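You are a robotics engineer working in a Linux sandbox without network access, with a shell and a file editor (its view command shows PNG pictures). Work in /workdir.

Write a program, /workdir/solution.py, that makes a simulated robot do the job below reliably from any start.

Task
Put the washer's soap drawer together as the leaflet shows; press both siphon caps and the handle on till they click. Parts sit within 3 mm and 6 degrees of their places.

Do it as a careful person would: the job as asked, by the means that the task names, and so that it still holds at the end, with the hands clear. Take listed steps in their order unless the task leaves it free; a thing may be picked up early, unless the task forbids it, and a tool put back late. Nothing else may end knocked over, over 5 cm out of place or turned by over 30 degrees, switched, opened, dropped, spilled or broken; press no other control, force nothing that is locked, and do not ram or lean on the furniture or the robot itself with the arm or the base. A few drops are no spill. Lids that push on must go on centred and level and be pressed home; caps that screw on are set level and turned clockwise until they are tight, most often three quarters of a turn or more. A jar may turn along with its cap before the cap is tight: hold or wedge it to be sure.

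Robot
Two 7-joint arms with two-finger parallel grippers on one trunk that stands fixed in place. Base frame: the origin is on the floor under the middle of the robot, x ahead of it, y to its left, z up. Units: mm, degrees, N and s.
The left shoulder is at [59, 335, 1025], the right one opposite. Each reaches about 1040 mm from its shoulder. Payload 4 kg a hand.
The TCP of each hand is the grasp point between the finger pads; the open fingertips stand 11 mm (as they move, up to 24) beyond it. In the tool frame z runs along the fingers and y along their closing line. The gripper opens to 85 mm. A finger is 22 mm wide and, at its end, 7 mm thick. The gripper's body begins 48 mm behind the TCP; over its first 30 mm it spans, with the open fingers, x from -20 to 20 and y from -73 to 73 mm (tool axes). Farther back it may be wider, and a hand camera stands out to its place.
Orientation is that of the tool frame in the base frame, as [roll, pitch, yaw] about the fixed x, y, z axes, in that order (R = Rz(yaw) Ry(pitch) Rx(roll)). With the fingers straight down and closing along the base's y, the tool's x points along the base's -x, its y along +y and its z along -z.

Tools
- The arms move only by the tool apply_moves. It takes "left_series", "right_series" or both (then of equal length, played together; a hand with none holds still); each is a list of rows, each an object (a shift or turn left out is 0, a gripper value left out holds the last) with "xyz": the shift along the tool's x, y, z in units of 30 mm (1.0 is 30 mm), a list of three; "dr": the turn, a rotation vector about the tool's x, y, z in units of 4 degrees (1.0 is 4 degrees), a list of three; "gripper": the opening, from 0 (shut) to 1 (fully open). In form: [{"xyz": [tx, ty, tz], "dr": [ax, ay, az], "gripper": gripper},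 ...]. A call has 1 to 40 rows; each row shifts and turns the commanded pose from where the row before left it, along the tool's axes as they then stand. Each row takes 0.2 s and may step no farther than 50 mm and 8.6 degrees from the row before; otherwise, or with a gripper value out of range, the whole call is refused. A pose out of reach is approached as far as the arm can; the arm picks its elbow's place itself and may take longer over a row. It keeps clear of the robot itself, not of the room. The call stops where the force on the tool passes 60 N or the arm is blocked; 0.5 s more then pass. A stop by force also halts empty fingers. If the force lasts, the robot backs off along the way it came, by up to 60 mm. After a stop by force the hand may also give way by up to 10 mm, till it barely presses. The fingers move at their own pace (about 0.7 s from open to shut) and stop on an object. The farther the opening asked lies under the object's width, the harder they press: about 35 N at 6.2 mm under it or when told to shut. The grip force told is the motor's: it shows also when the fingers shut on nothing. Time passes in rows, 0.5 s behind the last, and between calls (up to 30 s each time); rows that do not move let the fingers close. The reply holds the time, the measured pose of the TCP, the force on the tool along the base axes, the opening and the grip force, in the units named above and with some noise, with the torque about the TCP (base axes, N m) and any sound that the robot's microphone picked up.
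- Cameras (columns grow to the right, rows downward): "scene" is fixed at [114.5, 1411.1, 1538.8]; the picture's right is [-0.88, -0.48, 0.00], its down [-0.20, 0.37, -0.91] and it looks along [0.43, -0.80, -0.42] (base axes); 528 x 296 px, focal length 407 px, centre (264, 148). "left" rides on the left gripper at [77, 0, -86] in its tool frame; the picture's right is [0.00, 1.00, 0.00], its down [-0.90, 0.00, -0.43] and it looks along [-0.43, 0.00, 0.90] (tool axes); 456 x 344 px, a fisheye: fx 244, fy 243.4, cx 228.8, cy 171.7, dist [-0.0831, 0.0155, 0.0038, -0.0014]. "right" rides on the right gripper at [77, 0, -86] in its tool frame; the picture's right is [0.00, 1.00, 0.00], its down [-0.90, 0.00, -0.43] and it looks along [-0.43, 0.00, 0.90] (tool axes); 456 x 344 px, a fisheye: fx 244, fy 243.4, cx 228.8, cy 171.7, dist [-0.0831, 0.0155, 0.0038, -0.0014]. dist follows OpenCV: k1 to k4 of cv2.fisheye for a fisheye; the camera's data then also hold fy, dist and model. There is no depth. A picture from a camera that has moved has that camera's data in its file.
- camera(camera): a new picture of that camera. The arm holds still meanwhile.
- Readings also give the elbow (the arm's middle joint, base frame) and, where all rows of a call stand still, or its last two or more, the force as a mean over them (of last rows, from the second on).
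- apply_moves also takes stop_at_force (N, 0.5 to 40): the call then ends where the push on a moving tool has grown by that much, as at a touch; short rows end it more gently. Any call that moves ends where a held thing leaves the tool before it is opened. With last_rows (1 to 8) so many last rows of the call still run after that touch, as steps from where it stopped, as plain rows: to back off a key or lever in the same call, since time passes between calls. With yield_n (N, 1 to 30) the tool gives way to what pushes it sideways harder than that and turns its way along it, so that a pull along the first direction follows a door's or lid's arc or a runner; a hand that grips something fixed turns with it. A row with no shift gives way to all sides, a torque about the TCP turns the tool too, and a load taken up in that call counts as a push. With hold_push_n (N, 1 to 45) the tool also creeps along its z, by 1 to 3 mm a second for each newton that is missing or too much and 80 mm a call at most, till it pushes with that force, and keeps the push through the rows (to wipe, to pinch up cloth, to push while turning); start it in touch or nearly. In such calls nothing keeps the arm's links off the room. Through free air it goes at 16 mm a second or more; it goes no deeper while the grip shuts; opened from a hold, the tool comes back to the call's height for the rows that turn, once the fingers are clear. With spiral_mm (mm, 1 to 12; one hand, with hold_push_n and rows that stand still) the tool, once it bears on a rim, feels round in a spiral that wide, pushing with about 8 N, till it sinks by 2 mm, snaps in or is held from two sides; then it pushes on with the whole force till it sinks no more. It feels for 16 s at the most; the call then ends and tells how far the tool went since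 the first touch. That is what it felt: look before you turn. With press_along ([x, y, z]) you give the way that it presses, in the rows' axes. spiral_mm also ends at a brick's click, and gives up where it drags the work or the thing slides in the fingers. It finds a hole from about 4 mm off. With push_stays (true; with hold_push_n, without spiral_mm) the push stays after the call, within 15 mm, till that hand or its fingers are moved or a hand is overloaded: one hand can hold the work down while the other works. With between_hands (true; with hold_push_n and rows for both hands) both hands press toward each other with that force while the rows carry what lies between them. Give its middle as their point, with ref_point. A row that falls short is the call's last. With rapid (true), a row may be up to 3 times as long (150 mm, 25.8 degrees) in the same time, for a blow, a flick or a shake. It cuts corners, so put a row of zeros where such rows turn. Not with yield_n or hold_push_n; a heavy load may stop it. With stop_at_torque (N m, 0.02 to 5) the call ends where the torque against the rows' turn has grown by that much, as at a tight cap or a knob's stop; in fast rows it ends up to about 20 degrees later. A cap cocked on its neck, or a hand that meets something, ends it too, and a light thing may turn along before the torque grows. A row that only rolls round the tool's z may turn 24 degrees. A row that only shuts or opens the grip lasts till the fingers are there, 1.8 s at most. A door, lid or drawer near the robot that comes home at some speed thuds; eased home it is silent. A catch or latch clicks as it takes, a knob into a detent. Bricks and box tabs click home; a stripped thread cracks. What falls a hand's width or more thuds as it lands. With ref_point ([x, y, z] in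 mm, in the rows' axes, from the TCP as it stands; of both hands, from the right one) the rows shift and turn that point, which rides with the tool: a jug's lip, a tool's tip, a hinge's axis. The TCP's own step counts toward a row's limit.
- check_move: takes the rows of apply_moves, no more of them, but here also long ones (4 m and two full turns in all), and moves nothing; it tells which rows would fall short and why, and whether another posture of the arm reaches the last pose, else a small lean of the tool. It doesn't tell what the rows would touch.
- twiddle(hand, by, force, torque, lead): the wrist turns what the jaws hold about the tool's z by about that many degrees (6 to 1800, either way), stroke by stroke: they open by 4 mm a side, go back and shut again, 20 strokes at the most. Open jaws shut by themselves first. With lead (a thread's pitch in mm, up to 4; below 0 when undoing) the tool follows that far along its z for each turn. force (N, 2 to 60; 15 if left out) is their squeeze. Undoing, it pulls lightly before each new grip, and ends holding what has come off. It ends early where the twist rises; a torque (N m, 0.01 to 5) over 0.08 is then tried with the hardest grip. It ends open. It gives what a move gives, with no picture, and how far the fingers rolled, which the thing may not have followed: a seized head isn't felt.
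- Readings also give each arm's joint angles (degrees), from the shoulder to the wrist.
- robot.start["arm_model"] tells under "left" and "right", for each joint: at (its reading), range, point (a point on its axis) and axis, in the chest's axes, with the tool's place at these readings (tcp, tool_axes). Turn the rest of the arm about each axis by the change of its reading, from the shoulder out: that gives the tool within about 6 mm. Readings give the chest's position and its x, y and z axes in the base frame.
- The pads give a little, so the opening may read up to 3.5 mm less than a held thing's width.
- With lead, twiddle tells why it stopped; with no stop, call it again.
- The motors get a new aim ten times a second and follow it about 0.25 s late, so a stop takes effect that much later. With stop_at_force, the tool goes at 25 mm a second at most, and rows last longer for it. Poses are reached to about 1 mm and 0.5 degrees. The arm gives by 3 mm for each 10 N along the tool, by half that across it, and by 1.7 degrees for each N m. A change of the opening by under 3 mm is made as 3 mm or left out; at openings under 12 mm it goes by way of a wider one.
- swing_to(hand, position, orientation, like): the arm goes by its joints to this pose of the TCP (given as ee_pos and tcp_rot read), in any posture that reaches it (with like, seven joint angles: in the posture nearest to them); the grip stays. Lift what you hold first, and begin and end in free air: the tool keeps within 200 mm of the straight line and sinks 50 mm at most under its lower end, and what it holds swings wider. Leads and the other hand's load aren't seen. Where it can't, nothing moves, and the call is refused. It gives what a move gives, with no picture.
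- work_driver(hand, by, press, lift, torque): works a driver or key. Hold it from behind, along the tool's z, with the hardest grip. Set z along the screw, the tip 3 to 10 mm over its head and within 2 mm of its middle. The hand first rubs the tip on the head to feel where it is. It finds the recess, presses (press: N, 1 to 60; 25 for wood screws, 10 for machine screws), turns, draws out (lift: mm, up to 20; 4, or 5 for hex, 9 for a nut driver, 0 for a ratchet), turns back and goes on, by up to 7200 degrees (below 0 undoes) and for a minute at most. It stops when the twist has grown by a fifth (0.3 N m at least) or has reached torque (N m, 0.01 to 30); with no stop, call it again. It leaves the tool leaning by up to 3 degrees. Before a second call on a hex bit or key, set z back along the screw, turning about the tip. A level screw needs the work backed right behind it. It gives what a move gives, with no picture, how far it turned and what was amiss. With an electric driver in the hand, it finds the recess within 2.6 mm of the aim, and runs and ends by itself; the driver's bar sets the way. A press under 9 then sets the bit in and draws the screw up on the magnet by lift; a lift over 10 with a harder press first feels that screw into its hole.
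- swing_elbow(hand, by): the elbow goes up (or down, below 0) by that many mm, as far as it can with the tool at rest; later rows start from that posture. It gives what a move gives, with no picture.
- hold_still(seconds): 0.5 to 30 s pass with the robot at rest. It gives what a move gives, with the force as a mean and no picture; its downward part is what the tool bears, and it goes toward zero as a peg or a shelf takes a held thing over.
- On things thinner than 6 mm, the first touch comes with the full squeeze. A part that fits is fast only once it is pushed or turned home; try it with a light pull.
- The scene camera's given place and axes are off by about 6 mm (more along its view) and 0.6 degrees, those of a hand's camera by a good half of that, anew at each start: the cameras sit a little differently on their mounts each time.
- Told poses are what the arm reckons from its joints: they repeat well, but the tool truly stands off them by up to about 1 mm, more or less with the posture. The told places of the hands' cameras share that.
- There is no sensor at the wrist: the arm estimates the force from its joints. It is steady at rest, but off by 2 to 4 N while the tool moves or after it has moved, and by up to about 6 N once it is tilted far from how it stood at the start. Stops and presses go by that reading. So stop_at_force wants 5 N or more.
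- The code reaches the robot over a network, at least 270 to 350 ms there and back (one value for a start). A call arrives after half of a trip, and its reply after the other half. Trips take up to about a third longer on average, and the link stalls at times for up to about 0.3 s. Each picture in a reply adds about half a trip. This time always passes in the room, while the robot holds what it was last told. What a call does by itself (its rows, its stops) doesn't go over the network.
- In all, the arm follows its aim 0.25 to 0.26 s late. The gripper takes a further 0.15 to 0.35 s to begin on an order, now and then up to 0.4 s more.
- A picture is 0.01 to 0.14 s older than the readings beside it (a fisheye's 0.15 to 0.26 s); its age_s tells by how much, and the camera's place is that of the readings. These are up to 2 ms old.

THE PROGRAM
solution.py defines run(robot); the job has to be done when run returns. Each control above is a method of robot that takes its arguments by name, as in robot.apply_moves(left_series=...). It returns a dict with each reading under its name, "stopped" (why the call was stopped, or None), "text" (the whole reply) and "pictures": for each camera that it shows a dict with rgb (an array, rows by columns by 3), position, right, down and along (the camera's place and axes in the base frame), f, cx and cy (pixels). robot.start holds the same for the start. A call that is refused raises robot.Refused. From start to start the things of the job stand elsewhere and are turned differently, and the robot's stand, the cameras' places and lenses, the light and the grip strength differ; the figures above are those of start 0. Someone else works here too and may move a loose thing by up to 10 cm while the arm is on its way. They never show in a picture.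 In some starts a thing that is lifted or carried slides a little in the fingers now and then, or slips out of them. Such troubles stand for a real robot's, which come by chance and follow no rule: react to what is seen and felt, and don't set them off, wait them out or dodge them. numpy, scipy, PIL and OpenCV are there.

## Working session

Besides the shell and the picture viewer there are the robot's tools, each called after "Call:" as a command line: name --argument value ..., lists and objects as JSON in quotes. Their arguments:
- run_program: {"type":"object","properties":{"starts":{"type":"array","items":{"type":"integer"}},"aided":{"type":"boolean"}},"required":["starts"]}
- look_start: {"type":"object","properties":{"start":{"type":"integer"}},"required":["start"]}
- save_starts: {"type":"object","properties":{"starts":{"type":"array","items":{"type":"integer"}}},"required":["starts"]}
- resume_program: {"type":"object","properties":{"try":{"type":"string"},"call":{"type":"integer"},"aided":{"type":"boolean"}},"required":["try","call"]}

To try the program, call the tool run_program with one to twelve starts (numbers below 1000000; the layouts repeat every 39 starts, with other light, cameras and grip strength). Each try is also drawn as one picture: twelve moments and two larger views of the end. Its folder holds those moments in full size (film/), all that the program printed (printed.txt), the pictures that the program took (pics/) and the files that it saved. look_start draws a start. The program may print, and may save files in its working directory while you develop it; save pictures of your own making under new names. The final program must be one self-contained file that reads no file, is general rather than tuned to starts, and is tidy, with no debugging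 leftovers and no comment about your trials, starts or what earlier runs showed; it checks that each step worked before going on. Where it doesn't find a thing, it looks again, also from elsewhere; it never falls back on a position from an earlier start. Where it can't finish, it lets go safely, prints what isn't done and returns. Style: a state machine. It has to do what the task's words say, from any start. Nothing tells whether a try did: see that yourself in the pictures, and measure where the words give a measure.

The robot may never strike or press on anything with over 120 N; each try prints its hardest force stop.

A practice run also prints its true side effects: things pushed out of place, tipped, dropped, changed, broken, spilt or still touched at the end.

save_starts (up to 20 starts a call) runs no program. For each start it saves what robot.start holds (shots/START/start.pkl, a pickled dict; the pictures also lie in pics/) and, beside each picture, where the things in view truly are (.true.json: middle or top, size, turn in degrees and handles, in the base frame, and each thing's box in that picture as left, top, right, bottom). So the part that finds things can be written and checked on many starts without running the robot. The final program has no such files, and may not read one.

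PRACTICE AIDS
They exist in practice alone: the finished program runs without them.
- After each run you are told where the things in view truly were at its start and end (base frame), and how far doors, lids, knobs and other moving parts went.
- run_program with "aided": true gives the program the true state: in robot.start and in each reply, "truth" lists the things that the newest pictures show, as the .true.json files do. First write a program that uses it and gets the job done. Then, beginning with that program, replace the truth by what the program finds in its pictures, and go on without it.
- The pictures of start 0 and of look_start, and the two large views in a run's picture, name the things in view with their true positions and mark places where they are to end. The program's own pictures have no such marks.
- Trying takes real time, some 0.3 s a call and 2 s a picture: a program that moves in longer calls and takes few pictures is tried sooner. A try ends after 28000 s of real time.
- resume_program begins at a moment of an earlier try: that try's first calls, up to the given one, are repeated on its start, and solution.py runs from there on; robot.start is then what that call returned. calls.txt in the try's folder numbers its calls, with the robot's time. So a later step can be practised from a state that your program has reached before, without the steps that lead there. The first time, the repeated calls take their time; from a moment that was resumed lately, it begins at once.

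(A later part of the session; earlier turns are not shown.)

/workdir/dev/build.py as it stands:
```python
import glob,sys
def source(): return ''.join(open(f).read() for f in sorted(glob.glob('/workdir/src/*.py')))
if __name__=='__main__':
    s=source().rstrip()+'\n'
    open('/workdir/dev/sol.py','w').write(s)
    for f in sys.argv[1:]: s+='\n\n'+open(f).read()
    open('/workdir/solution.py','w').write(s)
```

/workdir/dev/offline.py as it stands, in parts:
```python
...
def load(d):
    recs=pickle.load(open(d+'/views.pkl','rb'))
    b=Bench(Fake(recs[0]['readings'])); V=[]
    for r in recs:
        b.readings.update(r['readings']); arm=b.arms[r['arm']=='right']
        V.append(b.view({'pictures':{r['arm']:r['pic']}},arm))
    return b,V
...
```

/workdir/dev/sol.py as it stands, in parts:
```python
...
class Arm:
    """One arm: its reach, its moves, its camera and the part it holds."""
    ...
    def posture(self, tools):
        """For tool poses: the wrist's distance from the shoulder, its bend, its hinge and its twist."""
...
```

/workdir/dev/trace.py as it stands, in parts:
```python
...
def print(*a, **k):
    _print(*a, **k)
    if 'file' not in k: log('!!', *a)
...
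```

```bash
cd /workdir/dev; grep "^==" ../runs/037_start9/log.txt | head -40 | cut -c1-80; ./sl 200 | head -70; head -5 ../runs/037_start9/calls.txt | cut -c1-150; wc -l ../runs/037_start9/calls.txt ../runs/038_start9/calls.txt
```

```text
== check [siphon cap] t=272 cpu=1 views=0 call=100
== done [siphon cap] t=272 cpu=6 views=2 call=102
== choose_part [siphon cap] t=272 cpu=6 views=2 call=102
== find [siphon cap] t=272 cpu=6 views=2 call=102
== size_up [siphon cap] t=300 cpu=8 views=4 call=111
== choose_grip [siphon cap] t=300 cpu=8 views=4 call=111
== reach [siphon cap] t=300 cpu=17 views=4 call=111
== take [siphon cap] t=329 cpu=18 views=5 call=117
== set_down [siphon cap] t=339 cpu=18 views=5 call=122
== choose_part [siphon cap] t=360 cpu=18 views=5 call=131
== find [siphon cap] t=360 cpu=18 views=5 call=131
== size_up [siphon cap] t=372 cpu=20 views=7 call=137
== choose_grip [siphon cap] t=372 cpu=20 views=7 call=137
== reach [siphon cap] t=372 cpu=22 views=7 call=137
== take [siphon cap] t=385 cpu=22 views=8 call=142
== set_down [siphon cap] t=394 cpu=22 views=8 call=146
== choose_part [siphon cap] t=421 cpu=23 views=8 call=156
== find [siphon cap] t=421 cpu=23 views=8 call=156
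== size_up [siphon cap] t=431 cpu=25 views=10 call=162
== choose_grip [siphon cap] t=431 cpu=25 views=10 call=162
== reach [siphon cap] t=431 cpu=26 views=10 call=162
== take [siphon cap] t=439 cpu=27 views=11 call=166
== aim [siphon cap] t=448 cpu=27 views=11 call=170
== fit [siphon cap] t=462 cpu=29 views=13 call=176
== press [siphon cap] t=472 cpu=29 views=13 call=180
== release [siphon cap] t=483 cpu=29 views=13 call=187
== check [siphon cap] t=490 cpu=29 views=13 call=191
== done [siphon cap] t=490 cpu=29 views=15 call=193
== choose_part [siphon cap] t=490 cpu=29 views=15 call=193
== find [long divider] t=490 cpu=29 views=15 call=193
== size_up [long divider] t=501 cpu=31 views=16 call=198
== choose_grip [long divider] t=501 cpu=31 views=16 call=198
== reach [long divider] t=501 cpu=31 views=16 call=198
== take [long divider] t=509 cpu=31 views=17 call=202
== aim [long divider] t=517 cpu=31 views=17 call=206
== fit [long divider] t=528 cpu=33 views=19 call=212
== release [long divider] t=540 cpu=33 views=19 call=215
== check [long divider] t=548 cpu=33 views=19 call=219
== done [long divider] t=548 cpu=33 views=21 call=221
== choose_part [long divider] t=548 cpu=33 views=21 call=221
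== fit [handle] t=1061 cpu=1 views=0 call=457
 l 3  F [-0, -0, -1] open 14.1 29.6 [0.9, 0.3, 11.9, -2.2, -0.1, -0] 
 l 3  F [0, -0, -1] open 14.1 29.5 [0.1, 0.4, 12, -2.2, -0.1, -0] 
 l 7 s12 F [0, 4, -2] open 14.1 29.6 [-0.1, 0.5, 5.7, -2.1, -0, -0] 
 l 4 s14 F [0, 4, -1] open 14.1 29.8 [-0.3, 0, 0.4, -2.1, -0.2, 0.1] 
== press [handle] t=1068 cpu=1 views=0 call=461
 l 3  F [-0, 6, -1] open 14.1 29.4 [-0.8, 0.3, -2.1, -2, -0.2, 0.1] 
 l 3  F [-1, 8, -0] open 14.1 30.0 [-0.7, 0.3, -3.3, -1.8, -0.2, 0.1] 
 l 3  F [-1, 11, 0] open 14.1 30.1 [-0.2, 0.3, -3.2, -1.5, -0.2, 0.1] 
 l 3  F [-1, 13, 0] open 14.1 29.9 [-0.2, 0.4, -3.3, -1.2, -0.2, 0.1] 
 l 3  F [-2, 17, 1] open 14.1 29.6 [0.1, 0.3, -3.4, -0.9, -0.2, 0.2] 
 l 3  F [-1, 18, 1] open 14.1 29.5 [0.4, 0.6, -3.7, -0.7, -0.3, 0.2] 
 l 3  F [-3, 22, 0] open 14.1 29.6 [0.5, 0.5, -3.8, -0.3, -0.3, 0.2] 
== back_out [handle] t=1080 cpu=1 views=0 call=469
!! back_out: the handle does not go in
== recover [handle] t=1082 cpu=1 views=0 call=470
== aim [handle] t=1082 cpu=1 views=0 call=470
 l 14  F [1, 1, -0] open 0.0 24.2 [-0.9, -54.2, 18.4, -0.1, 0.2, 0.4] stopped in row 9 (left hand): the held thing left the tool; the commanded pose is now the measured one
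!! aim: the handle left the fingers
== recover [handle] t=1090 cpu=1 views=0 call=474
== choose_part [handle] t=1095 cpu=3 views=0 call=476
== find [handle] t=1095 cpu=3 views=0 call=476
  spot handle False [52.4, 154.5, 8.1]  [0.36] [-1.5, 6.5, -0.4] [0, 1]
== look_round [handle] t=1110 cpu=6 views=2 call=482
  spot handle True [53.4, 148.3, 8.2] [-0, -1, 0.04] [0.26, 0, 0.84, 0.84, 0.48, 0.47, 0.44, 0.44] [-0.5, 0.4, -0.3] [0, 1, 2, 3]
== size_up [handle] t=1140 cpu=21 views=5 call=492
== choose_grip [handle] t=1140 cpu=21 views=5 call=492
  plan left shift w 14 tilts [12, 10] slack [34, 29] room [1.3, 8] to [-91, 240, 8]
== reach [handle] t=1140 cpu=26 views=5 call=492
  reach [0.84] [0, 0.1, 0.1, 0.1, -0, 0] [-0.5, 0.5, -0.3]
== take [handle] t=1164 cpu=27 views=6 call=496
 l 7 s10 F [-0, 1, 0] open 19.4 0.2  
 l 3  F [-1, 1, 0] open 14.1 29.7  
 l 20 s15 F [1, 1, -3] open 14.1 30.0 [0.5, -54.2, 12.3, 1, -4.2, -179.7] 
== set_down [handle] t=1175 cpu=27 views=6 call=500
 l 3  F [0, -0, -2] open 14.1 29.7  
 l 9 s7 F [-1, -1, 2] open 14.1 29.5  
== choose_part [handle] t=1194 cpu=27 views=6 call=508
== find [handle] t=1194 cpu=27 views=6 call=508
  spot handle True [-100.7, 222.7, 8.2] [0, -1, -0.02] [0.83] [-0.4, 0.1, -0.4] [6, 7]
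== size_up [handle] t=1206 cpu=31 views=8 call=516
== choose_grip [handle] t=1206 cpu=31 views=8 call=516
  plan left final w 14 tilts [1, 0] slack [24, 6] room [8, 1] to [54, 119, 46]
== reach [handle] t=1206 cpu=31 views=8 call=516
  reach [0.84] [-0.2, 0.1, -0.2, -0, 0.1, 0.2] [-0.4, 0.3, -0.2]
== take [handle] t=1218 cpu=32 views=9 call=520
 l 7 s10 F [-1, 1, -1] open 23.6 0.0  
 l 3  F [-1, 0, -1] open 14.1 29.7  
 l 7 s15 F [-1, -0, -4] open 14.1 29.8  
== aim [handle] t=1228 cpu=32 views=9 call=525
 l 36  F [-2, 0, -2] open 0.0 24.4 [-25.4, -61.2, 39.8, -0.5, -42, 0.1] stopped in row 22 (left hand): the held thing left the tool; the commanded pose is now the measured one
!! aim: the handle left the fingers
== recover [handle] t=1234 cpu=32 views=9 call=527
== choose_part [handle] t=1238 cpu=32 views=9 call=529
== find [handle] t=1238 cpu=32 views=9 call=529
  spot handle False [16.1, 171.2, 18.2]  [0.1] [5.2, -4.7, 3.7] [9, 10]
== look_round [handle] t=1251 cpu=35 views=11 call=535
  spot handle True [10.9, 176, 14.9] [0.14, -0.99, -0.06] [0.14, 0, 0.83, 0.82, 0.47, 0.47, 0.33, 0.44] [0.1, 0.2, 0.3] [9, 10, 11, 12]
== size_up [handle] t=1277 cpu=49 views=14 call=546
== choose_grip [handle] t=1277 cpu=49 views=14 call=546
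  plan left shift w 14 tilts [4, 10] slack [36, 33] room [8, 8] to [-91, 160, 8]
== reach [handle] t=1277 cpu=51 views=14 call=546
  reach [0.82] [-0, 0.1, -0, -0, 0, -0.1] [0.1, 0.2, 0.4]
== take [handle] t=1298 cpu=53 views=15 call=550
 l 7 s10 F [0, -0, 1] open 23.6 0.1  
 l 3  F [0, -0, 1] open 14.4 29.6  
 l 7 s17 F [0, 0, -2] open 14.4 29.6 [-28.6, 7.2, 45.2, -72.9, -10.3, 158] 
== set_down [handle] t=1309 cpu=53 views=15 call=555
 l 3  F [1, -1, -2] open 14.1 29.3  
 l 3  F [1, -1, -2] open 14.1 29.9  
1 0.2 s camera
2 0.6 s camera
3 4.6 s swing_elbow
4 5.0 s check_move
5 11.4 s apply_moves
 1042 ../runs/037_start9/calls.txt
  609 ../runs/038_start9/calls.txt
 1651 total
```

```bash
cd /workdir/dev; python3 build.py trace.py
```

```text
(no output)
```

Call:
run_program --starts '[19,20,21,23,24,27,1,5,9,2,3,7]' --aided true

```text
start 19: the program ran to its end; ended at 1111 s after 435 calls; force stops 0; side effects: none; picture: runs/039_start19/film.png
truly, at the start (base frame, mm): long divider middle [478.0, -120.0, 785.0], turned -90.0 degrees; short divider middle [663.0, -310.0, 784.0], turned -90.0 degrees; gel flap middle [663.0, -390.0, 784.0], turned -90.0 degrees; sieve middle [563.0, -310.0, 784.0], turned -90.0 degrees; short divider middle [563.0, -390.0, 784.0], turned -90.0 degrees; softener cover middle [516.0, 81.0, 763.0], turned -124.0 degrees; front panel middle [628.0, 200.0, 790.0], turned 180.0 degrees; siphon cap middle [510.0, -474.0, 751.0], turned -134.0 degrees; siphon cap middle [573.0, -466.0, 751.0], turned -150.0 degrees; drawer handle middle [482.0, 201.0, 758.0], turned 115.0 degrees; soap drawer shell middle [633.0, -116.0, 778.0], turned -90.0 degrees; soap drawer job board middle [578.0, -100.0, 752.0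], turned -90.0 degrees; soap drawer leaflet middle [835.0, -100.0, 873.0], turned -90.0 degrees
truly, at the end (base frame, mm): long divider middle [633.0, -121.0, 789.0], turned -90.0 degrees; short divider middle [599.0, -101.0, 788.0], turned -90.0 degrees; gel flap middle [667.0, -81.0, 788.0], turned -90.0 degrees; sieve middle [667.0, -206.0, 788.0], turned -90.0 degrees; short divider middle [599.0, -171.0, 788.0], turned -90.0 degrees; softener cover middle [599.0, -52.0, 813.0], turned -90.0 degrees; front panel middle [633.0, 8.0, 790.0], turned 180.0 degrees; siphon cap middle [599.0, -136.0, 775.0], turned -151.0 degrees; siphon cap middle [599.0, -71.0, 775.0], turned 177.0 degrees; drawer handle middle [633.0, 26.0, 795.0], turned 180.0 degrees
The drawer is put together.

start 20: the program ran to its end; ended at 1249 s after 481 calls; force stops 0; side effects: none; picture: runs/039_start20/film.png
truly, at the start (base frame, mm): long divider middle [328.0, 30.0, 785.0], turned -90.0 degrees; short divider middle [513.0, -160.0, 784.0], turned -90.0 degrees; gel flap middle [513.0, -240.0, 784.0], turned -90.0 degrees; sieve middle [413.0, -160.0, 784.0], turned -90.0 degrees; short divider middle [413.0, -240.0, 784.0], turned -90.0 degrees; softener cover middle [337.0, 259.0, 763.0], turned 158.0 degrees; front panel middle [478.0, 350.0, 790.0], turned 180.0 degrees; siphon cap middle [436.0, -287.0, 761.0], turned 97.0 degrees; siphon cap middle [538.0, -311.0, 751.0], turned -48.0 degrees; drawer handle middle [457.0, 237.0, 758.0], turned -35.0 degrees; soap drawer shell middle [483.0, 34.0, 778.0], turned -90.0 degrees; soap drawer leaflet middle [686.0, 43.0, 873.0], turned -89.0 degrees; soap drawer job board middle [428.0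, 50.0, 752.0], turned -90.0 degrees
truly, at the end (base frame, mm): long divider middle [484.0, 29.0, 789.0], turned -90.0 degrees; short divider middle [450.0, 49.0, 788.0], turned -89.0 degrees; gel flap middle [518.0, 70.0, 788.0], turned -90.0 degrees; sieve middle [518.0, -55.0, 788.0], turned -90.0 degrees; short divider middle [450.0, -21.0, 788.0], turned -90.0 degrees; softener cover middle [450.0, 99.0, 813.0], turned -90.0 degrees; front panel middle [484.0, 158.0, 790.0], turned -180.0 degrees; siphon cap middle [450.0, 14.0, 775.0], turned 42.0 degrees; siphon cap middle [450.0, 79.0, 775.0], turned 41.0 degrees; drawer handle middle [484.0, 177.0, 795.0], turned -180.0 degrees
The drawer is put together.

start 21: the program ran to its end; ended at 1160 s after 470 calls; force stops 0; side effects: none; picture: runs/039_start21/film.png
truly, at the start (base frame, mm): long divider middle [428.0, 30.0, 785.0], turned -90.0 degrees; short divider middle [613.0, -160.0, 784.0], turned -90.0 degrees; gel flap middle [613.0, -240.0, 784.0], turned -90.0 degrees; sieve middle [513.0, -160.0, 784.0], turned -90.0 degrees; short divider middle [513.0, -240.0, 784.0], turned -90.0 degrees; softener cover middle [483.0, 271.0, 763.0], turned 109.0 degrees; front panel middle [578.0, 350.0, 790.0], turned 180.0 degrees; siphon cap middle [445.0, -209.0, 761.0], turned -16.0 degrees; siphon cap middle [464.0, -322.0, 751.0], turned 174.0 degrees; drawer handle middle [610.0, 220.0, 758.0], turned -174.0 degrees; soap drawer shell middle [583.0, 34.0, 778.0], turned -90.0 degrees; soap drawer job board middle [528.0, 50.0, 752.0], turned -90.0 degrees; soap drawer leaflet middle [788.0, 37.0, 873.0], turned -88.0 degrees
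truly, at the end (base frame, mm): long divider middle [582.0, 29.0, 789.0], turned -90.0 degrees; short divider middle [549.0, 49.0, 788.0], turned -90.0 degrees; gel flap middle [616.0, 69.0, 788.0], turned 90.0 degrees; sieve middle [616.0, -56.0, 788.0], turned -90.0 degrees; short divider middle [548.0, -21.0, 788.0], turned -90.0 degrees; softener cover middle [549.0, 99.0, 813.0], turned -90.0 degrees; front panel middle [582.0, 158.0, 790.0], turned -180.0 degrees; siphon cap middle [549.0, 79.0, 775.0], turned -27.0 degrees; siphon cap middle [549.0, 14.0, 775.0], turned 0.0 degrees; drawer handle middle [582.0, 177.0, 795.0], turned -180.0 degrees
The drawer is put together.

start 23: the program ran to its end; ended at 1302 s after 530 calls; force stops 0; side effects: none; picture: runs/039_start23/film.png
truly, at the start (base frame, mm): long divider middle [478.0, 30.0, 785.0], turned -90.0 degrees; short divider middle [663.0, -160.0, 784.0], turned -90.0 degrees; gel flap middle [663.0, -240.0, 784.0], turned -90.0 degrees; sieve middle [563.0, -160.0, 784.0], turned -90.0 degrees; short divider middle [563.0, -240.0, 784.0], turned -90.0 degrees; softener cover middle [515.0, 238.0, 763.0], turned 10.0 degrees; front panel middle [628.0, 350.0, 790.0], turned 180.0 degrees; siphon cap middle [500.0, -194.0, 761.0], turned -13.0 degrees; siphon cap middle [535.0, -119.0, 761.0], turned 76.0 degrees; drawer handle middle [710.0, 319.0, 758.0], turned 180.0 degrees; soap drawer shell middle [633.0, 34.0, 778.0], turned -90.0 degrees; soap drawer job board middle [578.0, 50.0, 752.0], turned -90.0 degrees; soap drawer leaflet middle [835.0, 50.0, 873.0], turned -90.0 degrees
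truly, at the end (base frame, mm): long divider middle [633.0, 28.0, 789.0], turned -90.0 degrees; short divider middle [600.0, 49.0, 788.0], turned -91.0 degrees; gel flap middle [668.0, 68.0, 788.0], turned -90.0 degrees; sieve middle [667.0, -56.0, 788.0], turned -91.0 degrees; short divider middle [599.0, -21.0, 788.0], turned -91.0 degrees; softener cover middle [600.0, 99.0, 813.0], turned -91.0 degrees; front panel middle [635.0, 158.0, 790.0], turned 180.0 degrees; siphon cap middle [600.0, 79.0, 775.0], turned 46.0 degrees; siphon cap middle [600.0, 14.0, 775.0], turned -80.0 degrees; drawer handle middle [635.0, 177.0, 795.0], turned 180.0 degrees
aim: the front panel left the fingers
The drawer is put together.

start 24: the program ran to its end; ended at 1201 s after 463 calls; force stops 0; side effects: none; picture: runs/039_start24/film.png
truly, at the start (base frame, mm): long divider middle [428.0, 30.0, 785.0], turned -90.0 degrees; short divider middle [613.0, -160.0, 784.0], turned -90.0 degrees; gel flap middle [613.0, -240.0, 784.0], turned -90.0 degrees; sieve middle [513.0, -160.0, 784.0], turned -90.0 degrees; short divider middle [513.0, -240.0, 784.0], turned -90.0 degrees; softener cover middle [413.0, 279.0, 763.0], turned -84.0 degrees; front panel middle [578.0, 350.0, 790.0], turned 180.0 degrees; siphon cap middle [466.0, 116.0, 761.0], turned 37.0 degrees; siphon cap middle [454.0, -184.0, 761.0], turned 34.0 degrees; drawer handle middle [516.0, 226.0, 758.0], turned -83.0 degrees; soap drawer shell middle [583.0, 34.0, 778.0], turned -90.0 degrees; soap drawer job board middle [528.0, 50.0, 752.0], turned -90.0 degrees; soap drawer leaflet middle [790.0, -5.0, 873.0], turned -90.0 degrees
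truly, at the end (base frame, mm): long divider middle [583.0, 29.0, 789.0], turned -90.0 degrees; short divider middle [549.0, 49.0, 788.0], turned -90.0 degrees; gel flap middle [617.0, 70.0, 788.0], turned 90.0 degrees; sieve middle [618.0, -56.0, 788.0], turned -90.0 degrees; short divider middle [550.0, -21.0, 788.0], turned -90.0 degrees; softener cover middle [549.0, 99.0, 813.0], turned -90.0 degrees; front panel middle [583.0, 158.0, 790.0], turned -180.0 degrees; siphon cap middle [549.0, 14.0, 775.0], turned 12.0 degrees; siphon cap middle [549.0, 79.0, 775.0], turned 0.0 degrees; drawer handle middle [583.0, 177.0, 795.0], turned -180.0 degrees
check: the short divider is not seen in its place
The drawer is put together.

start 27: the program ran to its end; ended at 1383 s after 532 calls; force stops 0; side effects: none; picture: runs/039_start27/film.png
truly, at the start (base frame, mm): long divider middle [428.0, -20.0, 785.0], turned -90.0 degrees; short divider middle [613.0, -210.0, 784.0], turned -90.0 degrees; gel flap middle [613.0, -290.0, 784.0], turned -90.0 degrees; sieve middle [513.0, -210.0, 784.0], turned -90.0 degrees; short divider middle [513.0, -290.0, 784.0], turned -90.0 degrees; softener cover middle [449.0, 195.0, 763.0], turned 68.0 degrees; front panel middle [578.0, 300.0, 790.0], turned 180.0 degrees; siphon cap middle [467.0, -367.0, 751.0], turned -31.0 degrees; siphon cap middle [426.0, -252.0, 761.0], turned -16.0 degrees; drawer handle middle [637.0, 210.0, 767.0], turned -117.0 degrees; soap drawer shell middle [583.0, -16.0, 778.0], turned -90.0 degrees; soap drawer job board middle [528.0, 0.0, 752.0], turned -90.0 degrees; soap drawer leaflet middle [788.0, -94.0, 873.0], turned -90.0 degrees
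truly, at the end (base frame, mm): long divider middle [582.0, -22.0, 789.0], turned -90.0 degrees; short divider middle [549.0, -1.0, 788.0], turned -90.0 degrees; gel flap middle [616.0, 19.0, 788.0], turned -90.0 degrees; sieve middle [616.0, -106.0, 788.0], turned -90.0 degrees; short divider middle [548.0, -71.0, 788.0], turned -91.0 degrees; softener cover middle [549.0, 49.0, 813.0], turned -90.0 degrees; front panel middle [584.0, 108.0, 790.0], turned 180.0 degrees; siphon cap middle [549.0, 29.0, 775.0], turned 88.0 degrees; siphon cap middle [549.0, -36.0, 775.0], turned 58.0 degrees; drawer handle middle [584.0, 126.0, 795.0], turned 0.0 degrees
reach: the siphon cap is not where it was
The drawer is put together.

start 1: the program ran to its end; ended at 1158 s after 486 calls; force stops 0; side effects: none; picture: runs/039_start1/film.png
truly, at the start (base frame, mm): long divider middle [528.0, -70.0, 785.0], turned -90.0 degrees; short divider middle [713.0, -260.0, 784.0], turned -90.0 degrees; gel flap middle [713.0, -340.0, 784.0], turned -90.0 degrees; sieve middle [613.0, -260.0, 784.0], turned -90.0 degrees; short divider middle [613.0, -340.0, 784.0], turned -90.0 degrees; softener cover middle [543.0, 149.0, 763.0], turned -144.0 degrees; front panel middle [678.0, 250.0, 790.0], turned 180.0 degrees; siphon cap middle [568.0, 19.0, 761.0], turned -14.0 degrees; siphon cap middle [636.0, -417.0, 751.0], turned 21.0 degrees; drawer handle middle [737.0, 159.0, 758.0], turned 94.0 degrees; soap drawer job board middle [628.0, -50.0, 752.0], turned -90.0 degrees; soap drawer shell middle [683.0, -66.0, 778.0], turned -90.0 degrees
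truly, at the end (base frame, mm): long divider middle [684.0, -71.0, 789.0], turned -90.0 degrees; short divider middle [650.0, -51.0, 788.0], turned -90.0 degrees; gel flap middle [718.0, -31.0, 788.0], turned -90.0 degrees; sieve middle [718.0, -156.0, 788.0], turned -91.0 degrees; short divider middle [650.0, -121.0, 788.0], turned -90.0 degrees; softener cover middle [651.0, -1.0, 813.0], turned -90.0 degrees; front panel middle [685.0, 58.0, 790.0], turned 180.0 degrees; siphon cap middle [650.0, -21.0, 775.0], turned -177.0 degrees; siphon cap middle [650.0, -86.0, 775.0], turned -180.0 degrees; drawer handle middle [685.0, 77.0, 795.0], turned 180.0 degrees
set_down: the handle left the fingers
The drawer is put together.

start 5: the program ran to its end; ended at 1194 s after 460 calls; force stops 0; side effects: none; picture: runs/039_start5/film.png
truly, at the start (base frame, mm): long divider middle [378.0, 30.0, 785.0], turned -90.0 degrees; short divider middle [563.0, -160.0, 784.0], turned -90.0 degrees; gel flap middle [563.0, -240.0, 784.0], turned -90.0 degrees; sieve middle [463.0, -160.0, 784.0], turned -90.0 degrees; short divider middle [463.0, -240.0, 784.0], turned -90.0 degrees; softener cover middle [377.0, 238.0, 763.0], turned 22.0 degrees; front panel middle [528.0, 350.0, 790.0], turned 180.0 degrees; siphon cap middle [640.0, -275.0, 751.0], turned -68.0 degrees; siphon cap middle [524.0, -312.0, 751.0], turned 167.0 degrees; drawer handle middle [541.0, 199.0, 758.0], turned -9.0 degrees; soap drawer shell middle [533.0, 34.0, 778.0], turned -90.0 degrees; soap drawer job board middle [478.0, 50.0, 752.0], turned -90.0 degrees; soap drawer leaflet middle [738.0, 51.0, 873.0], turned -90.0 degrees
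truly, at the end (base frame, mm): long divider middle [533.0, 29.0, 789.0], turned -90.0 degrees; short divider middle [499.0, 49.0, 788.0], turned -90.0 degrees; gel flap middle [567.0, 69.0, 788.0], turned 91.0 degrees; sieve middle [568.0, -56.0, 788.0], turned -90.0 degrees; short divider middle [499.0, -21.0, 788.0], turned -90.0 degrees; softener cover middle [498.0, 98.0, 813.0], turned -90.0 degrees; front panel middle [532.0, 158.0, 790.0], turned -180.0 degrees; siphon cap middle [499.0, 14.0, 775.0], turned 34.0 degrees; siphon cap middle [499.0, 79.0, 775.0], turned 31.0 degrees; drawer handle middle [532.0, 177.0, 795.0], turned -180.0 degrees
The drawer is put together.

start 9: the program ran to its end; ended at 1221 s after 496 calls; force stops 0; side effects: none; picture: runs/039_start9/film.png
truly, at the start (base frame, mm): long divider middle [528.0, -120.0, 785.0], turned -90.0 degrees; short divider middle [713.0, -310.0, 784.0], turned -90.0 degrees; gel flap middle [713.0, -390.0, 784.0], turned -90.0 degrees; sieve middle [613.0, -310.0, 784.0], turned -90.0 degrees; short divider middle [613.0, -390.0, 784.0], turned -90.0 degrees; softener cover middle [532.0, 183.0, 763.0], turned 177.0 degrees; front panel middle [678.0, 200.0, 790.0], turned 180.0 degrees; siphon cap middle [687.0, -423.0, 761.0], turned 16.0 degrees; siphon cap middle [723.0, -358.0, 761.0], turned -159.0 degrees; drawer handle middle [716.0, 71.0, 758.0], turned 178.0 degrees; soap drawer shell middle [683.0, -116.0, 778.0], turned -90.0 degrees; soap drawer job board middle [628.0, -100.0, 752.0], turned -90.0 degrees; soap drawer leaflet middle [886.0, -90.0, 873.0], turned -90.0 degrees
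truly, at the end (base frame, mm): long divider middle [683.0, -121.0, 789.0], turned -90.0 degrees; short divider middle [649.0, -101.0, 788.0], turned -90.0 degrees; gel flap middle [718.0, -80.0, 788.0], turned -90.0 degrees; sieve middle [717.0, -206.0, 788.0], turned -90.0 degrees; short divider middle [649.0, -171.0, 788.0], turned -90.0 degrees; softener cover middle [649.0, -51.0, 813.0], turned -90.0 degrees; front panel middle [683.0, 8.0, 790.0], turned -180.0 degrees; siphon cap middle [650.0, -71.0, 775.0], turned 121.0 degrees; siphon cap middle [650.0, -136.0, 775.0], turned 143.0 degrees; drawer handle middle [683.0, 27.0, 795.0], turned -180.0 degrees
take: the long divider left the fingers
The drawer is put together.

start 2: the program ran to its end; ended at 370 s after 155 calls; force stops 0; side effects: soapdrawer siphon0 is still touched; picture: runs/039_start2/film.png
truly, at the start (base frame, mm): long divider middle [528.0, -70.0, 785.0], turned -90.0 degrees; short divider middle [713.0, -260.0, 784.0], turned -90.0 degrees; gel flap middle [713.0, -340.0, 784.0], turned -90.0 degrees; sieve middle [613.0, -260.0, 784.0], turned -90.0 degrees; short divider middle [613.0, -340.0, 784.0], turned -90.0 degrees; softener cover middle [533.0, 176.0, 763.0], turned -90.0 degrees; front panel middle [678.0, 250.0, 790.0], turned 180.0 degrees; siphon cap middle [560.0, -289.0, 761.0], turned -13.0 degrees; siphon cap middle [498.0, -422.0, 751.0], turned -52.0 degrees; drawer handle middle [729.0, 304.0, 753.0], turned -13.0 degrees; soap drawer shell middle [683.0, -66.0, 778.0], turned -90.0 degrees; soap drawer job board middle [628.0, -50.0, 752.0], turned -90.0 degrees; soap drawer leaflet middle [885.0, -50.0, 873.0], turned -90.0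 degrees
truly, at the end (base frame, mm): long divider middle [528.0, -70.0, 785.0], turned -90.0 degrees; short divider middle [713.0, -260.0, 784.0], turned -90.0 degrees; gel flap middle [713.0, -340.0, 784.0], turned -90.0 degrees; sieve middle [613.0, -260.0, 784.0], turned -90.0 degrees; short divider middle [613.0, -340.0, 784.0], turned -90.0 degrees; softener cover middle [533.0, 176.0, 763.0], turned -90.0 degrees; front panel middle [678.0, 250.0, 790.0], turned 180.0 degrees; siphon cap middle [558.0, -284.0, 940.0], turned 103.0 degrees; siphon cap middle [649.0, -20.0, 775.0], turned 0.0 degrees; drawer handle middle [729.0, 304.0, 753.0], turned -13.0 degrees; soap drawer job board middle [628.0, -50.0, 752.0], turned -90.0 degrees; soap drawer shell middle [683.0, -66.0, 778.0], turned -90.0 degrees; soap drawer leaflet middle [885.0, -50.0, 873.0], turned -90.0 degrees
set_down: it found no way there; nothing moved
set_down: it found no way there; nothing moved
set_down: it found no way there; nothing moved
set_down: it found no way there; nothing moved
set_down: it found no way there; nothing moved
set_down: it found no way there; nothing moved
set_down: it found no way there; nothing moved
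set_down: it found no way there; nothing moved
set_down: it found no way there; nothing moved
set_down: it found no way there; nothing moved
set_down: it found no way there; nothing moved
set_down: it found no way there; nothing moved
set_down: it found no way there; nothing moved
set_down: it found no way there; nothing moved
set_down: it found no way there; nothing moved
Not done: siphon cap, long divider, short divider, short divider, sieve, gel flap, softener cover, front panel, handle

start 3: the program ran to its end; ended at 1160 s after 479 calls; force stops 0; side effects: none; picture: runs/039_start3/film.png
truly, at the start (base frame, mm): long divider middle [528.0, -20.0, 785.0], turned -90.0 degrees; short divider middle [713.0, -210.0, 784.0], turned -90.0 degrees; gel flap middle [713.0, -290.0, 784.0], turned -90.0 degrees; sieve middle [613.0, -210.0, 784.0], turned -90.0 degrees; short divider middle [613.0, -290.0, 784.0], turned -90.0 degrees; softener cover middle [539.0, 190.0, 763.0], turned 68.0 degrees; front panel middle [678.0, 300.0, 790.0], turned 180.0 degrees; siphon cap middle [619.0, -360.0, 751.0], turned 2.0 degrees; siphon cap middle [673.0, -242.0, 761.0], turned -2.0 degrees; drawer handle middle [528.0, 344.0, 757.0], turned -167.0 degrees; soap drawer job board middle [628.0, 0.0, 752.0], turned -90.0 degrees; soap drawer shell middle [683.0, -16.0, 778.0], turned -90.0 degrees
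truly, at the end (base frame, mm): long divider middle [683.0, -21.0, 789.0], turned -90.0 degrees; short divider middle [649.0, -1.0, 788.0], turned -90.0 degrees; gel flap middle [718.0, 19.0, 788.0], turned -89.0 degrees; sieve middle [717.0, -106.0, 788.0], turned -90.0 degrees; short divider middle [649.0, -71.0, 788.0], turned -90.0 degrees; softener cover middle [650.0, 49.0, 813.0], turned -90.0 degrees; front panel middle [683.0, 108.0, 790.0], turned 180.0 degrees; siphon cap middle [650.0, -36.0, 775.0], turned -179.0 degrees; siphon cap middle [650.0, 29.0, 775.0], turned 79.0 degrees; drawer handle middle [683.0, 126.0, 795.0], turned 180.0 degrees
take: the short divider left the fingers
The drawer is put together.

start 7: the program ran to its end; ended at 1239 s after 473 calls; force stops 0; side effects: none; picture: runs/039_start7/film.png
truly, at the start (base frame, mm): long divider middle [478.0, -70.0, 785.0], turned -90.0 degrees; short divider middle [663.0, -260.0, 784.0], turned -90.0 degrees; gel flap middle [663.0, -340.0, 784.0], turned -90.0 degrees; sieve middle [563.0, -260.0, 784.0], turned -90.0 degrees; short divider middle [563.0, -340.0, 784.0], turned -90.0 degrees; softener cover middle [521.0, 134.0, 763.0], turned 103.0 degrees; front panel middle [628.0, 250.0, 790.0], turned 180.0 degrees; siphon cap middle [599.0, -420.0, 751.0], turned -110.0 degrees; siphon cap middle [691.0, -413.0, 751.0], turned -9.0 degrees; drawer handle middle [525.0, -64.0, 758.0], turned -101.0 degrees; soap drawer shell middle [633.0, -66.0, 778.0], turned -90.0 degrees; soap drawer job board middle [578.0, -50.0, 752.0], turned -90.0 degrees; soap drawer leaflet middle [837.0, -71.0, 873.0], turned -92.0 degrees
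truly, at the end (base frame, mm): long divider middle [633.0, -72.0, 789.0], turned -90.0 degrees; short divider middle [599.0, -51.0, 788.0], turned -89.0 degrees; gel flap middle [667.0, -31.0, 788.0], turned -89.0 degrees; sieve middle [668.0, -156.0, 788.0], turned -90.0 degrees; short divider middle [600.0, -121.0, 788.0], turned -90.0 degrees; softener cover middle [599.0, -1.0, 813.0], turned -90.0 degrees; front panel middle [633.0, 58.0, 790.0], turned -180.0 degrees; siphon cap middle [600.0, -86.0, 775.0], turned -120.0 degrees; siphon cap middle [599.0, -21.0, 775.0], turned 107.0 degrees; drawer handle middle [633.0, 77.0, 795.0], turned -180.0 degrees
reach: there is no clear way for the right hand
reach: there is no clear way for the right hand
check: the gel flap is not seen in its place
The drawer is put together.
```

```bash
cd /workdir/dev; ./lg 039_start2 "== done" 260 | head -40; tail -30 ../runs/039_start2/calls.txt | tr '\n' ';' | cut -c1-900; echo; grep -n -B6 -A6 "no clear way" ../runs/039_start7/log.txt | cut -c1-240 | head -50
```

```text
== find [siphon cap] t=274 cpu=74 views=22 call=104
  spot siphon cap True [-67.3, -238.5, 11.1] [0, 1, 0.01] [0.93] [0.5, 0.4, 0] [22, 23]
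  bore 22 0.0
  bore 23 1.0
  plan right shift w 22.0 tilts [40, 52] slack [3, 41] room [8, 8] to [-100, -250, 0]
== reach [siphon cap] t=301 cpu=79 views=24 call=113
  reach [0.9] [-0.4, -0.1, 0.6, 0, 0.4, 0] [0.1, -0, 0.1]
   call r 7 s11 F [1, -1, 0] open 21.4 39.4  
!! set_down: it found no way there; nothing moved
!! set_down: it found no way there; nothing moved
!! set_down: it found no way there; nothing moved
!! set_down: it found no way there; nothing moved
!! set_down: it found no way there; nothing moved
== lay_aside [siphon cap] t=351 cpu=80 views=25 call=135
!! set_down: it found no way there; nothing moved
== lay_aside [siphon cap] t=353 cpu=80 views=25 call=137
!! set_down: it found no way there; nothing moved
== lay_aside [siphon cap] t=355 cpu=80 views=25 call=139
!! set_down: it found no way there; nothing moved
== lay_aside [siphon cap] t=357 cpu=80 views=25 call=141
!! set_down: it found no way there; nothing moved
== lay_aside [siphon cap] t=359 cpu=80 views=25 call=143
!! set_down: it found no way there; nothing moved
== lay_aside [siphon cap] t=360 cpu=80 views=25 call=145
!! set_down: it found no way there; nothing moved
== lay_aside [siphon cap] t=362 cpu=80 views=25 call=147
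!! set_down: it found no way there; nothing moved
== lay_aside [siphon cap] t=364 cpu=80 views=25 call=149
!! set_down: it found no way there; nothing moved
== lay_aside [siphon cap] t=366 cpu=80 views=25 call=151
!! set_down: it found no way there; nothing moved
== lay_aside [siphon cap] t=368 cpu=80 views=25 call=153
!! set_down: it found no way there; nothing moved
!! Not done: siphon cap, long divider, short divider, short divider, sieve, gel flap, softener cover, front panel, handle
111 296.9 s apply_moves;112 300.8 s apply_moves;113 301.1 s camera;114 307.3 s apply_moves;115 310.4 s apply_moves;116 318.3 s swing_to;117 319.0 s check_move;118 329.4 s apply_moves;119 330.4 s apply_moves;120 330.8 s camera;121 333.3 s apply_moves;122 334.8 s apply_moves;123 337.0 s apply_moves;124 338.9 s apply_moves;125 341.1 s apply_moves;126 344.1 s apply_moves;127 345.9 s apply_moves;128 347.7 s apply_moves;129 349.5 s apply_moves;130 351.3 s apply_moves;131 353.1 s apply_moves;132 354.9 s apply_moves;133 356.8 s apply_moves;134 358.6 s apply_moves;135 360.4 s apply_moves;136 362.3 s apply_moves;137 364.1 s apply_moves;138 365.9 s apply_moves;139 367.8 s apply_moves;140 369.6 s apply_moves;

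22-  bore 14 1.0
23-  bore 15 0.0
24-  bore 16 0.0
25-== choose_grip [siphon cap] t=157 cpu=74 views=17 call=56
26-  plan right shift w 22.0 tilts [45.0, 45.0] slack [8.0, 27.0] room [8.0, 8.0] to [-100.0, 300.0, 0.0]
27-== reach [siphon cap] t=157 cpu=78 views=17 call=56
28:!! reach: there is no clear way for the right hand
29-== recover [siphon cap] t=183 cpu=81 views=17 call=59
30-== choose_part [siphon cap] t=188 cpu=81 views=17 call=61
31-== find [siphon cap] t=188 cpu=81 views=17 call=61
32-  spot siphon cap True [142.7, -366.4, 1.1] [-0.0, 1.0, -0.02] [0.82] [-2.5, -2.4, -0.6] [17, 18]
33-== size_up [siphon cap] t=202 cpu=84 views=19 call=67
34-  bore 17 0.0
35-  bore 18 1.0
36-== choose_grip [siphon cap] t=202 cpu=84 views=19 call=67
37-  plan right shift w 22.0 tilts [45.0, 45.0] slack [8.0, 27.0] room [8.0, 8.0] to [-100.0, 300.0, 0.0]
38-== reach [siphon cap] t=202 cpu=87 views=19 call=67
39:!! reach: there is no clear way for the right hand
40-== recover [siphon cap] t=220 cpu=91 views=19 call=70
41-== choose_part [siphon cap] t=225 cpu=91 views=19 call=72
42-== find [siphon cap] t=225 cpu=91 views=19 call=72
43-  spot siphon cap False [142.7, -366.4, 1.1]  [0.6] [-2.5, -2.4, -0.6] [19, 20]
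44-== look_round [siphon cap] t=238 cpu=93 views=21 call=78
45-  spot siphon cap True [142.5, -366.1, 1.3] [0.0, 1.0, -0.02] [0.77] [-2.6, -2.1, -0.4] [19, 20, 21, 22]
```

View /workdir/runs/039_start2/film.png

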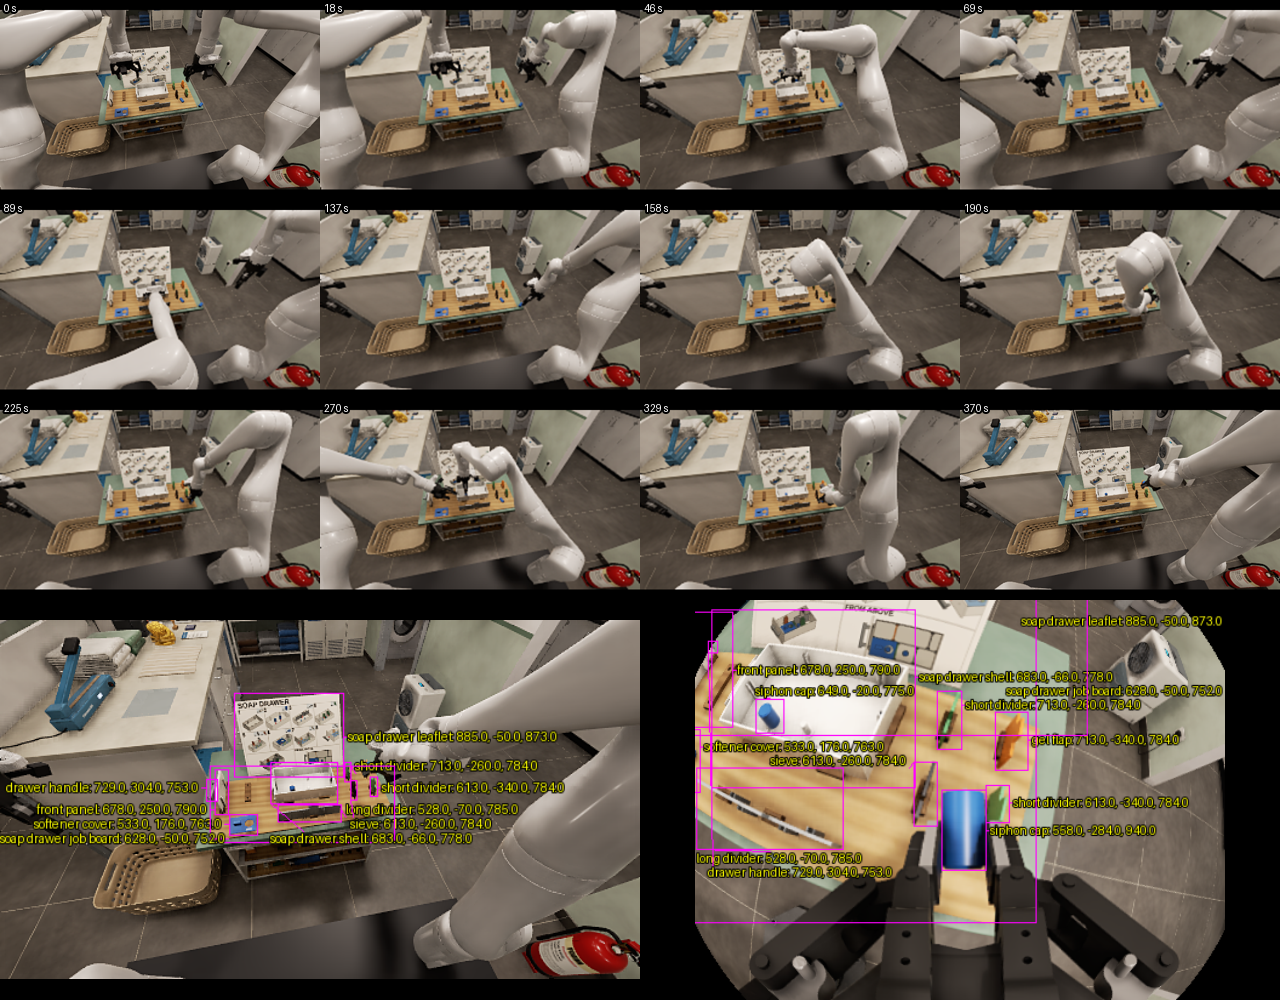

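```bash
cd /workdir/dev; export OMP_NUM_THREADS=1 OPENBLAS_NUM_THREADS=1; cat > t1.py <<'E'
from offline import *
recs=pickle.load(open('/workdir/runs/039_start2/views.pkl','rb'))
for i in range(19,25):
    r=recs[i]['readings']; print(i,recs[i]['arm'],r['time_s'],r['right_joint angles'],r['right_ee_pos'],r['right_tcp_rot'],r['right_elbow'], r['left_ee_pos'])
m=recs[0]['readings']
E
python3 t1.py; sed -n '/== reach .siphon cap. t=301/,/lay_aside/p' ../runs/039_start2/log.txt | cut -c1-250 | head -20; cat ../runs/039_start2/calls.txt | sed -n 104,125p | tr '\n' ';'; ls ../runs/039_start2 ../runs/039_start2/pics | head -20; python3 - <<'E'
import pickle
s=pickle.load(open('/workdir/shots/0/start.pkl','rb'))
for j in s['arm_model']['right']['joints'] if isinstance(s['arm_model']['right'],dict) and 'joints' in s['arm_model']['right'] else [s['arm_model']['right']]: print(j)
E
```

```text
19 right 241.6 [34.6, 60.6, 20.3, 46.7, -18.1, 75.2, -109.5] [649.6, -20.1, 837.4] [-180.0, -0.2, -90.0] [365.9, -126.0, 1230.0] [588.1, 80.3, 857.8]
20 left 273.6 [33.7, 57.5, 19.7, 46.2, -18.5, 77.5, -108.8] [649.2, -19.7, 874.5] [-179.7, 1.8, -89.8] [358.9, -137.1, 1248.9] [588.1, 80.4, 857.7]
21 right 273.6 [33.7, 57.5, 19.7, 46.2, -18.5, 77.5, -108.8] [649.2, -19.7, 874.5] [-179.7, 1.8, -89.8] [358.9, -137.1, 1248.9] [588.1, 80.4, 857.7]
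22 right 286.7 [25.6, 33.1, 18.1, 108.2, -3.4, 31.0, -68.5] [531.9, -265.9, 835.5] [-174.0, -10.5, -60.8] [271.0, -235.1, 1375.7] [419.9, 551.1, 1030.3]
23 right 300.8 [58.2, 51.6, 72.9, 138.4, 60.0, -47.7, 144.9] [519.6, -277.0, 832.5] [-152.6, 24.7, -129.0] [243.9, -52.1, 1281.1] [420.0, 551.1, 1030.3]
24 right 330.4 [-161.5, -36.2, -160.3, 136.8, 15.2, -33.0, -2.3] [540.2, -282.2, 820.3] [164.9, -37.6, 25.2] [291.9, -234.0, 1363.1] [420.0, 550.8, 1030.3]
== reach [siphon cap] t=301 cpu=79 views=24 call=113
  reach [0.9] [-0.4, -0.1, 0.6, 0.0, 0.4, 0.0] [0.1, -0.0, 0.1]
== take [siphon cap] t=330 cpu=80 views=25 call=120
   call r 7 {'stop_at_force': 10} F [1.0, -1.0, 2.0] open 32.0 0.1  
   call r 3  F [0.0, -1.0, 2.0] open 21.4 38.8  
   call r 7 {'stop_at_force': 11} F [1.0, -1.0, 0.0] open 21.4 39.4  
== set_down [siphon cap] t=341 cpu=80 views=25 call=125
!! set_down: it found no way there; nothing moved
== recover [siphon cap] t=344 cpu=80 views=25 call=127
== set_down [siphon cap] t=344 cpu=80 views=25 call=127
   call r 3  F [1.0, -1.0, 1.0] open 21.4 38.7  
!! set_down: it found no way there; nothing moved
== recover [siphon cap] t=346 cpu=80 views=25 call=129
== set_down [siphon cap] t=346 cpu=80 views=25 call=129
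   call r 3  F [1.0, -1.0, 1.0] open 21.4 39.3  
!! set_down: it found no way there; nothing moved
== recover [siphon cap] t=348 cpu=80 views=25 call=131
== set_down [siphon cap] t=348 cpu=80 views=25 call=131
   call r 3  F [1.0, -1.0, 1.0] open 21.4 38.3  
!! set_down: it found no way there; nothing moved
104 274.4 s camera;105 278.2 s check_move;106 282.8 s apply_moves;107 283.2 s check_move;108 286.7 s apply_moves;109 287.0 s camera;110 288.1 s check_move;111 296.9 s apply_moves;112 300.8 s apply_moves;113 301.1 s camera;114 307.3 s apply_moves;115 310.4 s apply_moves;116 318.3 s swing_to;117 319.0 s check_move;118 329.4 s apply_moves;119 330.4 s apply_moves;120 330.8 s camera;121 333.3 s apply_moves;122 334.8 s apply_moves;123 337.0 s apply_moves;124 338.9 s apply_moves;125 341.1 s apply_moves;../runs/039_start2:
calls.txt
film
film.png
log.txt
pics
printed.txt
solution.py
states.pkl
views.pkl

../runs/039_start2/pics:
000_left.json
000_left.png
000_right.json
000_right.png
000_scene.json
000_scene.png
001_left.json
001_left.png
{'at': [-22.85, 18.91, -60.99, 86.47, 16.55, 84.24, 141.54], 'range': [[-175.0, 175.0], [-126.0, 126.0], [-175.0, 175.0], [2.0, 145.0], [-175.0, 175.0], [-117.0, 117.0], [-175.0, 175.0]], 'point': [[60.0, -330.0, -128.4], [57.9, -335.0, 0.0], [118.3, -367.3, 199.0], [177.5, -388.9, 399.9], [336.2, -255.0, 381.1], [418.7, -189.3, 370.6], [418.8, -189.0, 203.2]], 'axis': [[0.0, 0.0, 1.0], [0.3882, 0.9216, 0.0], [-0.2987, 0.1258, -0.946], [-0.5741, 0.7681, 0.2834], [-0.7793, -0.6189, 0.0987], [-0.6219, 0.7831, -0.0001], [-0.0014, -0.001, 1.0]], 'slides': [False, False, False, False, False, False, False], 'tcp': [419.0, -188.9, 61.1], 'tool_axes': [[-1.0, 0.0001, -0.0014], [0.0001, 1.0, 0.001], [0.0014, 0.001, -1.0]]}
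```

```bash
cd /workdir/dev; export OMP_NUM_THREADS=1 OPENBLAS_NUM_THREADS=1; for d in ../runs/036_* ../runs/039_*; do echo -n "$(basename $d):$(grep -c swing_to $d/calls.txt) "; done; echo; cat > t1.py <<'E'
from offline import *
for d in sorted(glob.glob('/workdir/runs/03[69]_*')):
    recs=pickle.load(open(d+'/views.pkl','rb')); last={}
    for i,r in enumerate(recs):
        for n in ('left','right'):
            q=r['readings'][n+'_joint angles']
            if (abs(q[0])>105 or abs(q[2])>120 or q[5]<0) and last.get(n)!=q:
                a=Arm(None,n,r['readings']); p=a.posture(a.tool)
                print(d[-11:],i,n[0],np.round(q).astype(int).tolist(),'model',np.round([p[0],p[1],p[3]]).astype(int),'load' if r['snap']['loads'][n=='right'] else '')
            last[n]=q
E
python3 t1.py
```

```text
036_start1:2 036_start10:1 036_start11:0 036_start14:1 036_start15:1 036_start16:1 036_start18:1 036_start4:0 036_start5:0 036_start6:0 036_start8:2 036_start9:0 039_start1:0 039_start19:0 039_start2:1 039_start20:0 039_start21:1 039_start23:1 039_start24:0 039_start27:1 039_start3:2 039_start5:0 039_start7:7 039_start9:1 
/036_start1 34 r [72, 44, 50, 115, 34, -6, -32] model [417  36  87] 
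/036_start1 35 r [72, 44, 50, 115, 34, -6, -32] model [417  36  87] 
/036_start1 36 r [72, 44, 50, 115, 34, -6, -32] model [417  36  87] 
036_start15 75 r [79, 50, 50, 114, 18, -4, 35] model [421  40  34] 
036_start15 77 r [79, 50, 50, 114, 18, -4, 35] model [421  40  34] 
036_start16 40 l [87, 58, 67, 126, 22, -23, 25] model [358  52 -52] 
036_start16 42 l [87, 58, 67, 126, 22, -23, 25] model [358  52 -52] 
036_start18 30 l [94, 47, 53, 94, 130, -51, -129] model [519  39  -1] 
/036_start8 41 l [79, 59, 64, 119, 24, -22, 25] model [394  47 -47] 
/036_start8 43 l [79, 59, 64, 119, 24, -22, 25] model [394  47 -47] 
/039_start2 23 r [58, 52, 73, 138, 60, -48, 145] model [290  28 -70] 
/039_start2 24 r [-162, -36, -160, 137, 15, -33, -2] model [288  35 144] 
039_start21 15 l [83, 54, 58, 82, 124, -60, -121] model [567  44  12] 
039_start23 42 l [86, 58, 66, 126, 18, -23, 29] model [358  52 -52] 
039_start27 0 r [120, -35, 80, 89, 34, 96, 142] model [ 537   85 -172] 
/039_start3 17 r [54, 38, 40, 129, 14, -3, -37] model [342  32 115] 
/039_start3 70 r [80, 51, 52, 114, 27, -5, 25] model [419  41  35] 
/039_start3 72 r [80, 51, 52, 114, 27, -5, 25] model [419  41  35] 
/039_start7 13 r [29, 47, 47, 116, 30, -16, 113] model [408  32 -39] 
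/039_start7 20 r [32, 52, 54, 112, 49, -18, 90] model [430  31 -44] 
/039_start7 24 r [-52, 62, -49, 108, -22, -18, 40] model [ 433   26 -136] 
/039_start7 76 r [88, 52, 62, 128, 36, -17, 15] model [347  44  47] 
/039_start7 78 r [88, 52, 62, 128, 36, -17, 15] model [347  44  47] 
/039_start7 90 r [87, 50, 53, 115, 46, -1, 17] model [414  43  19] 
/039_start9 87 r [76, 49, 47, 117, -3, -8, 57] model [405  41  38] 
```

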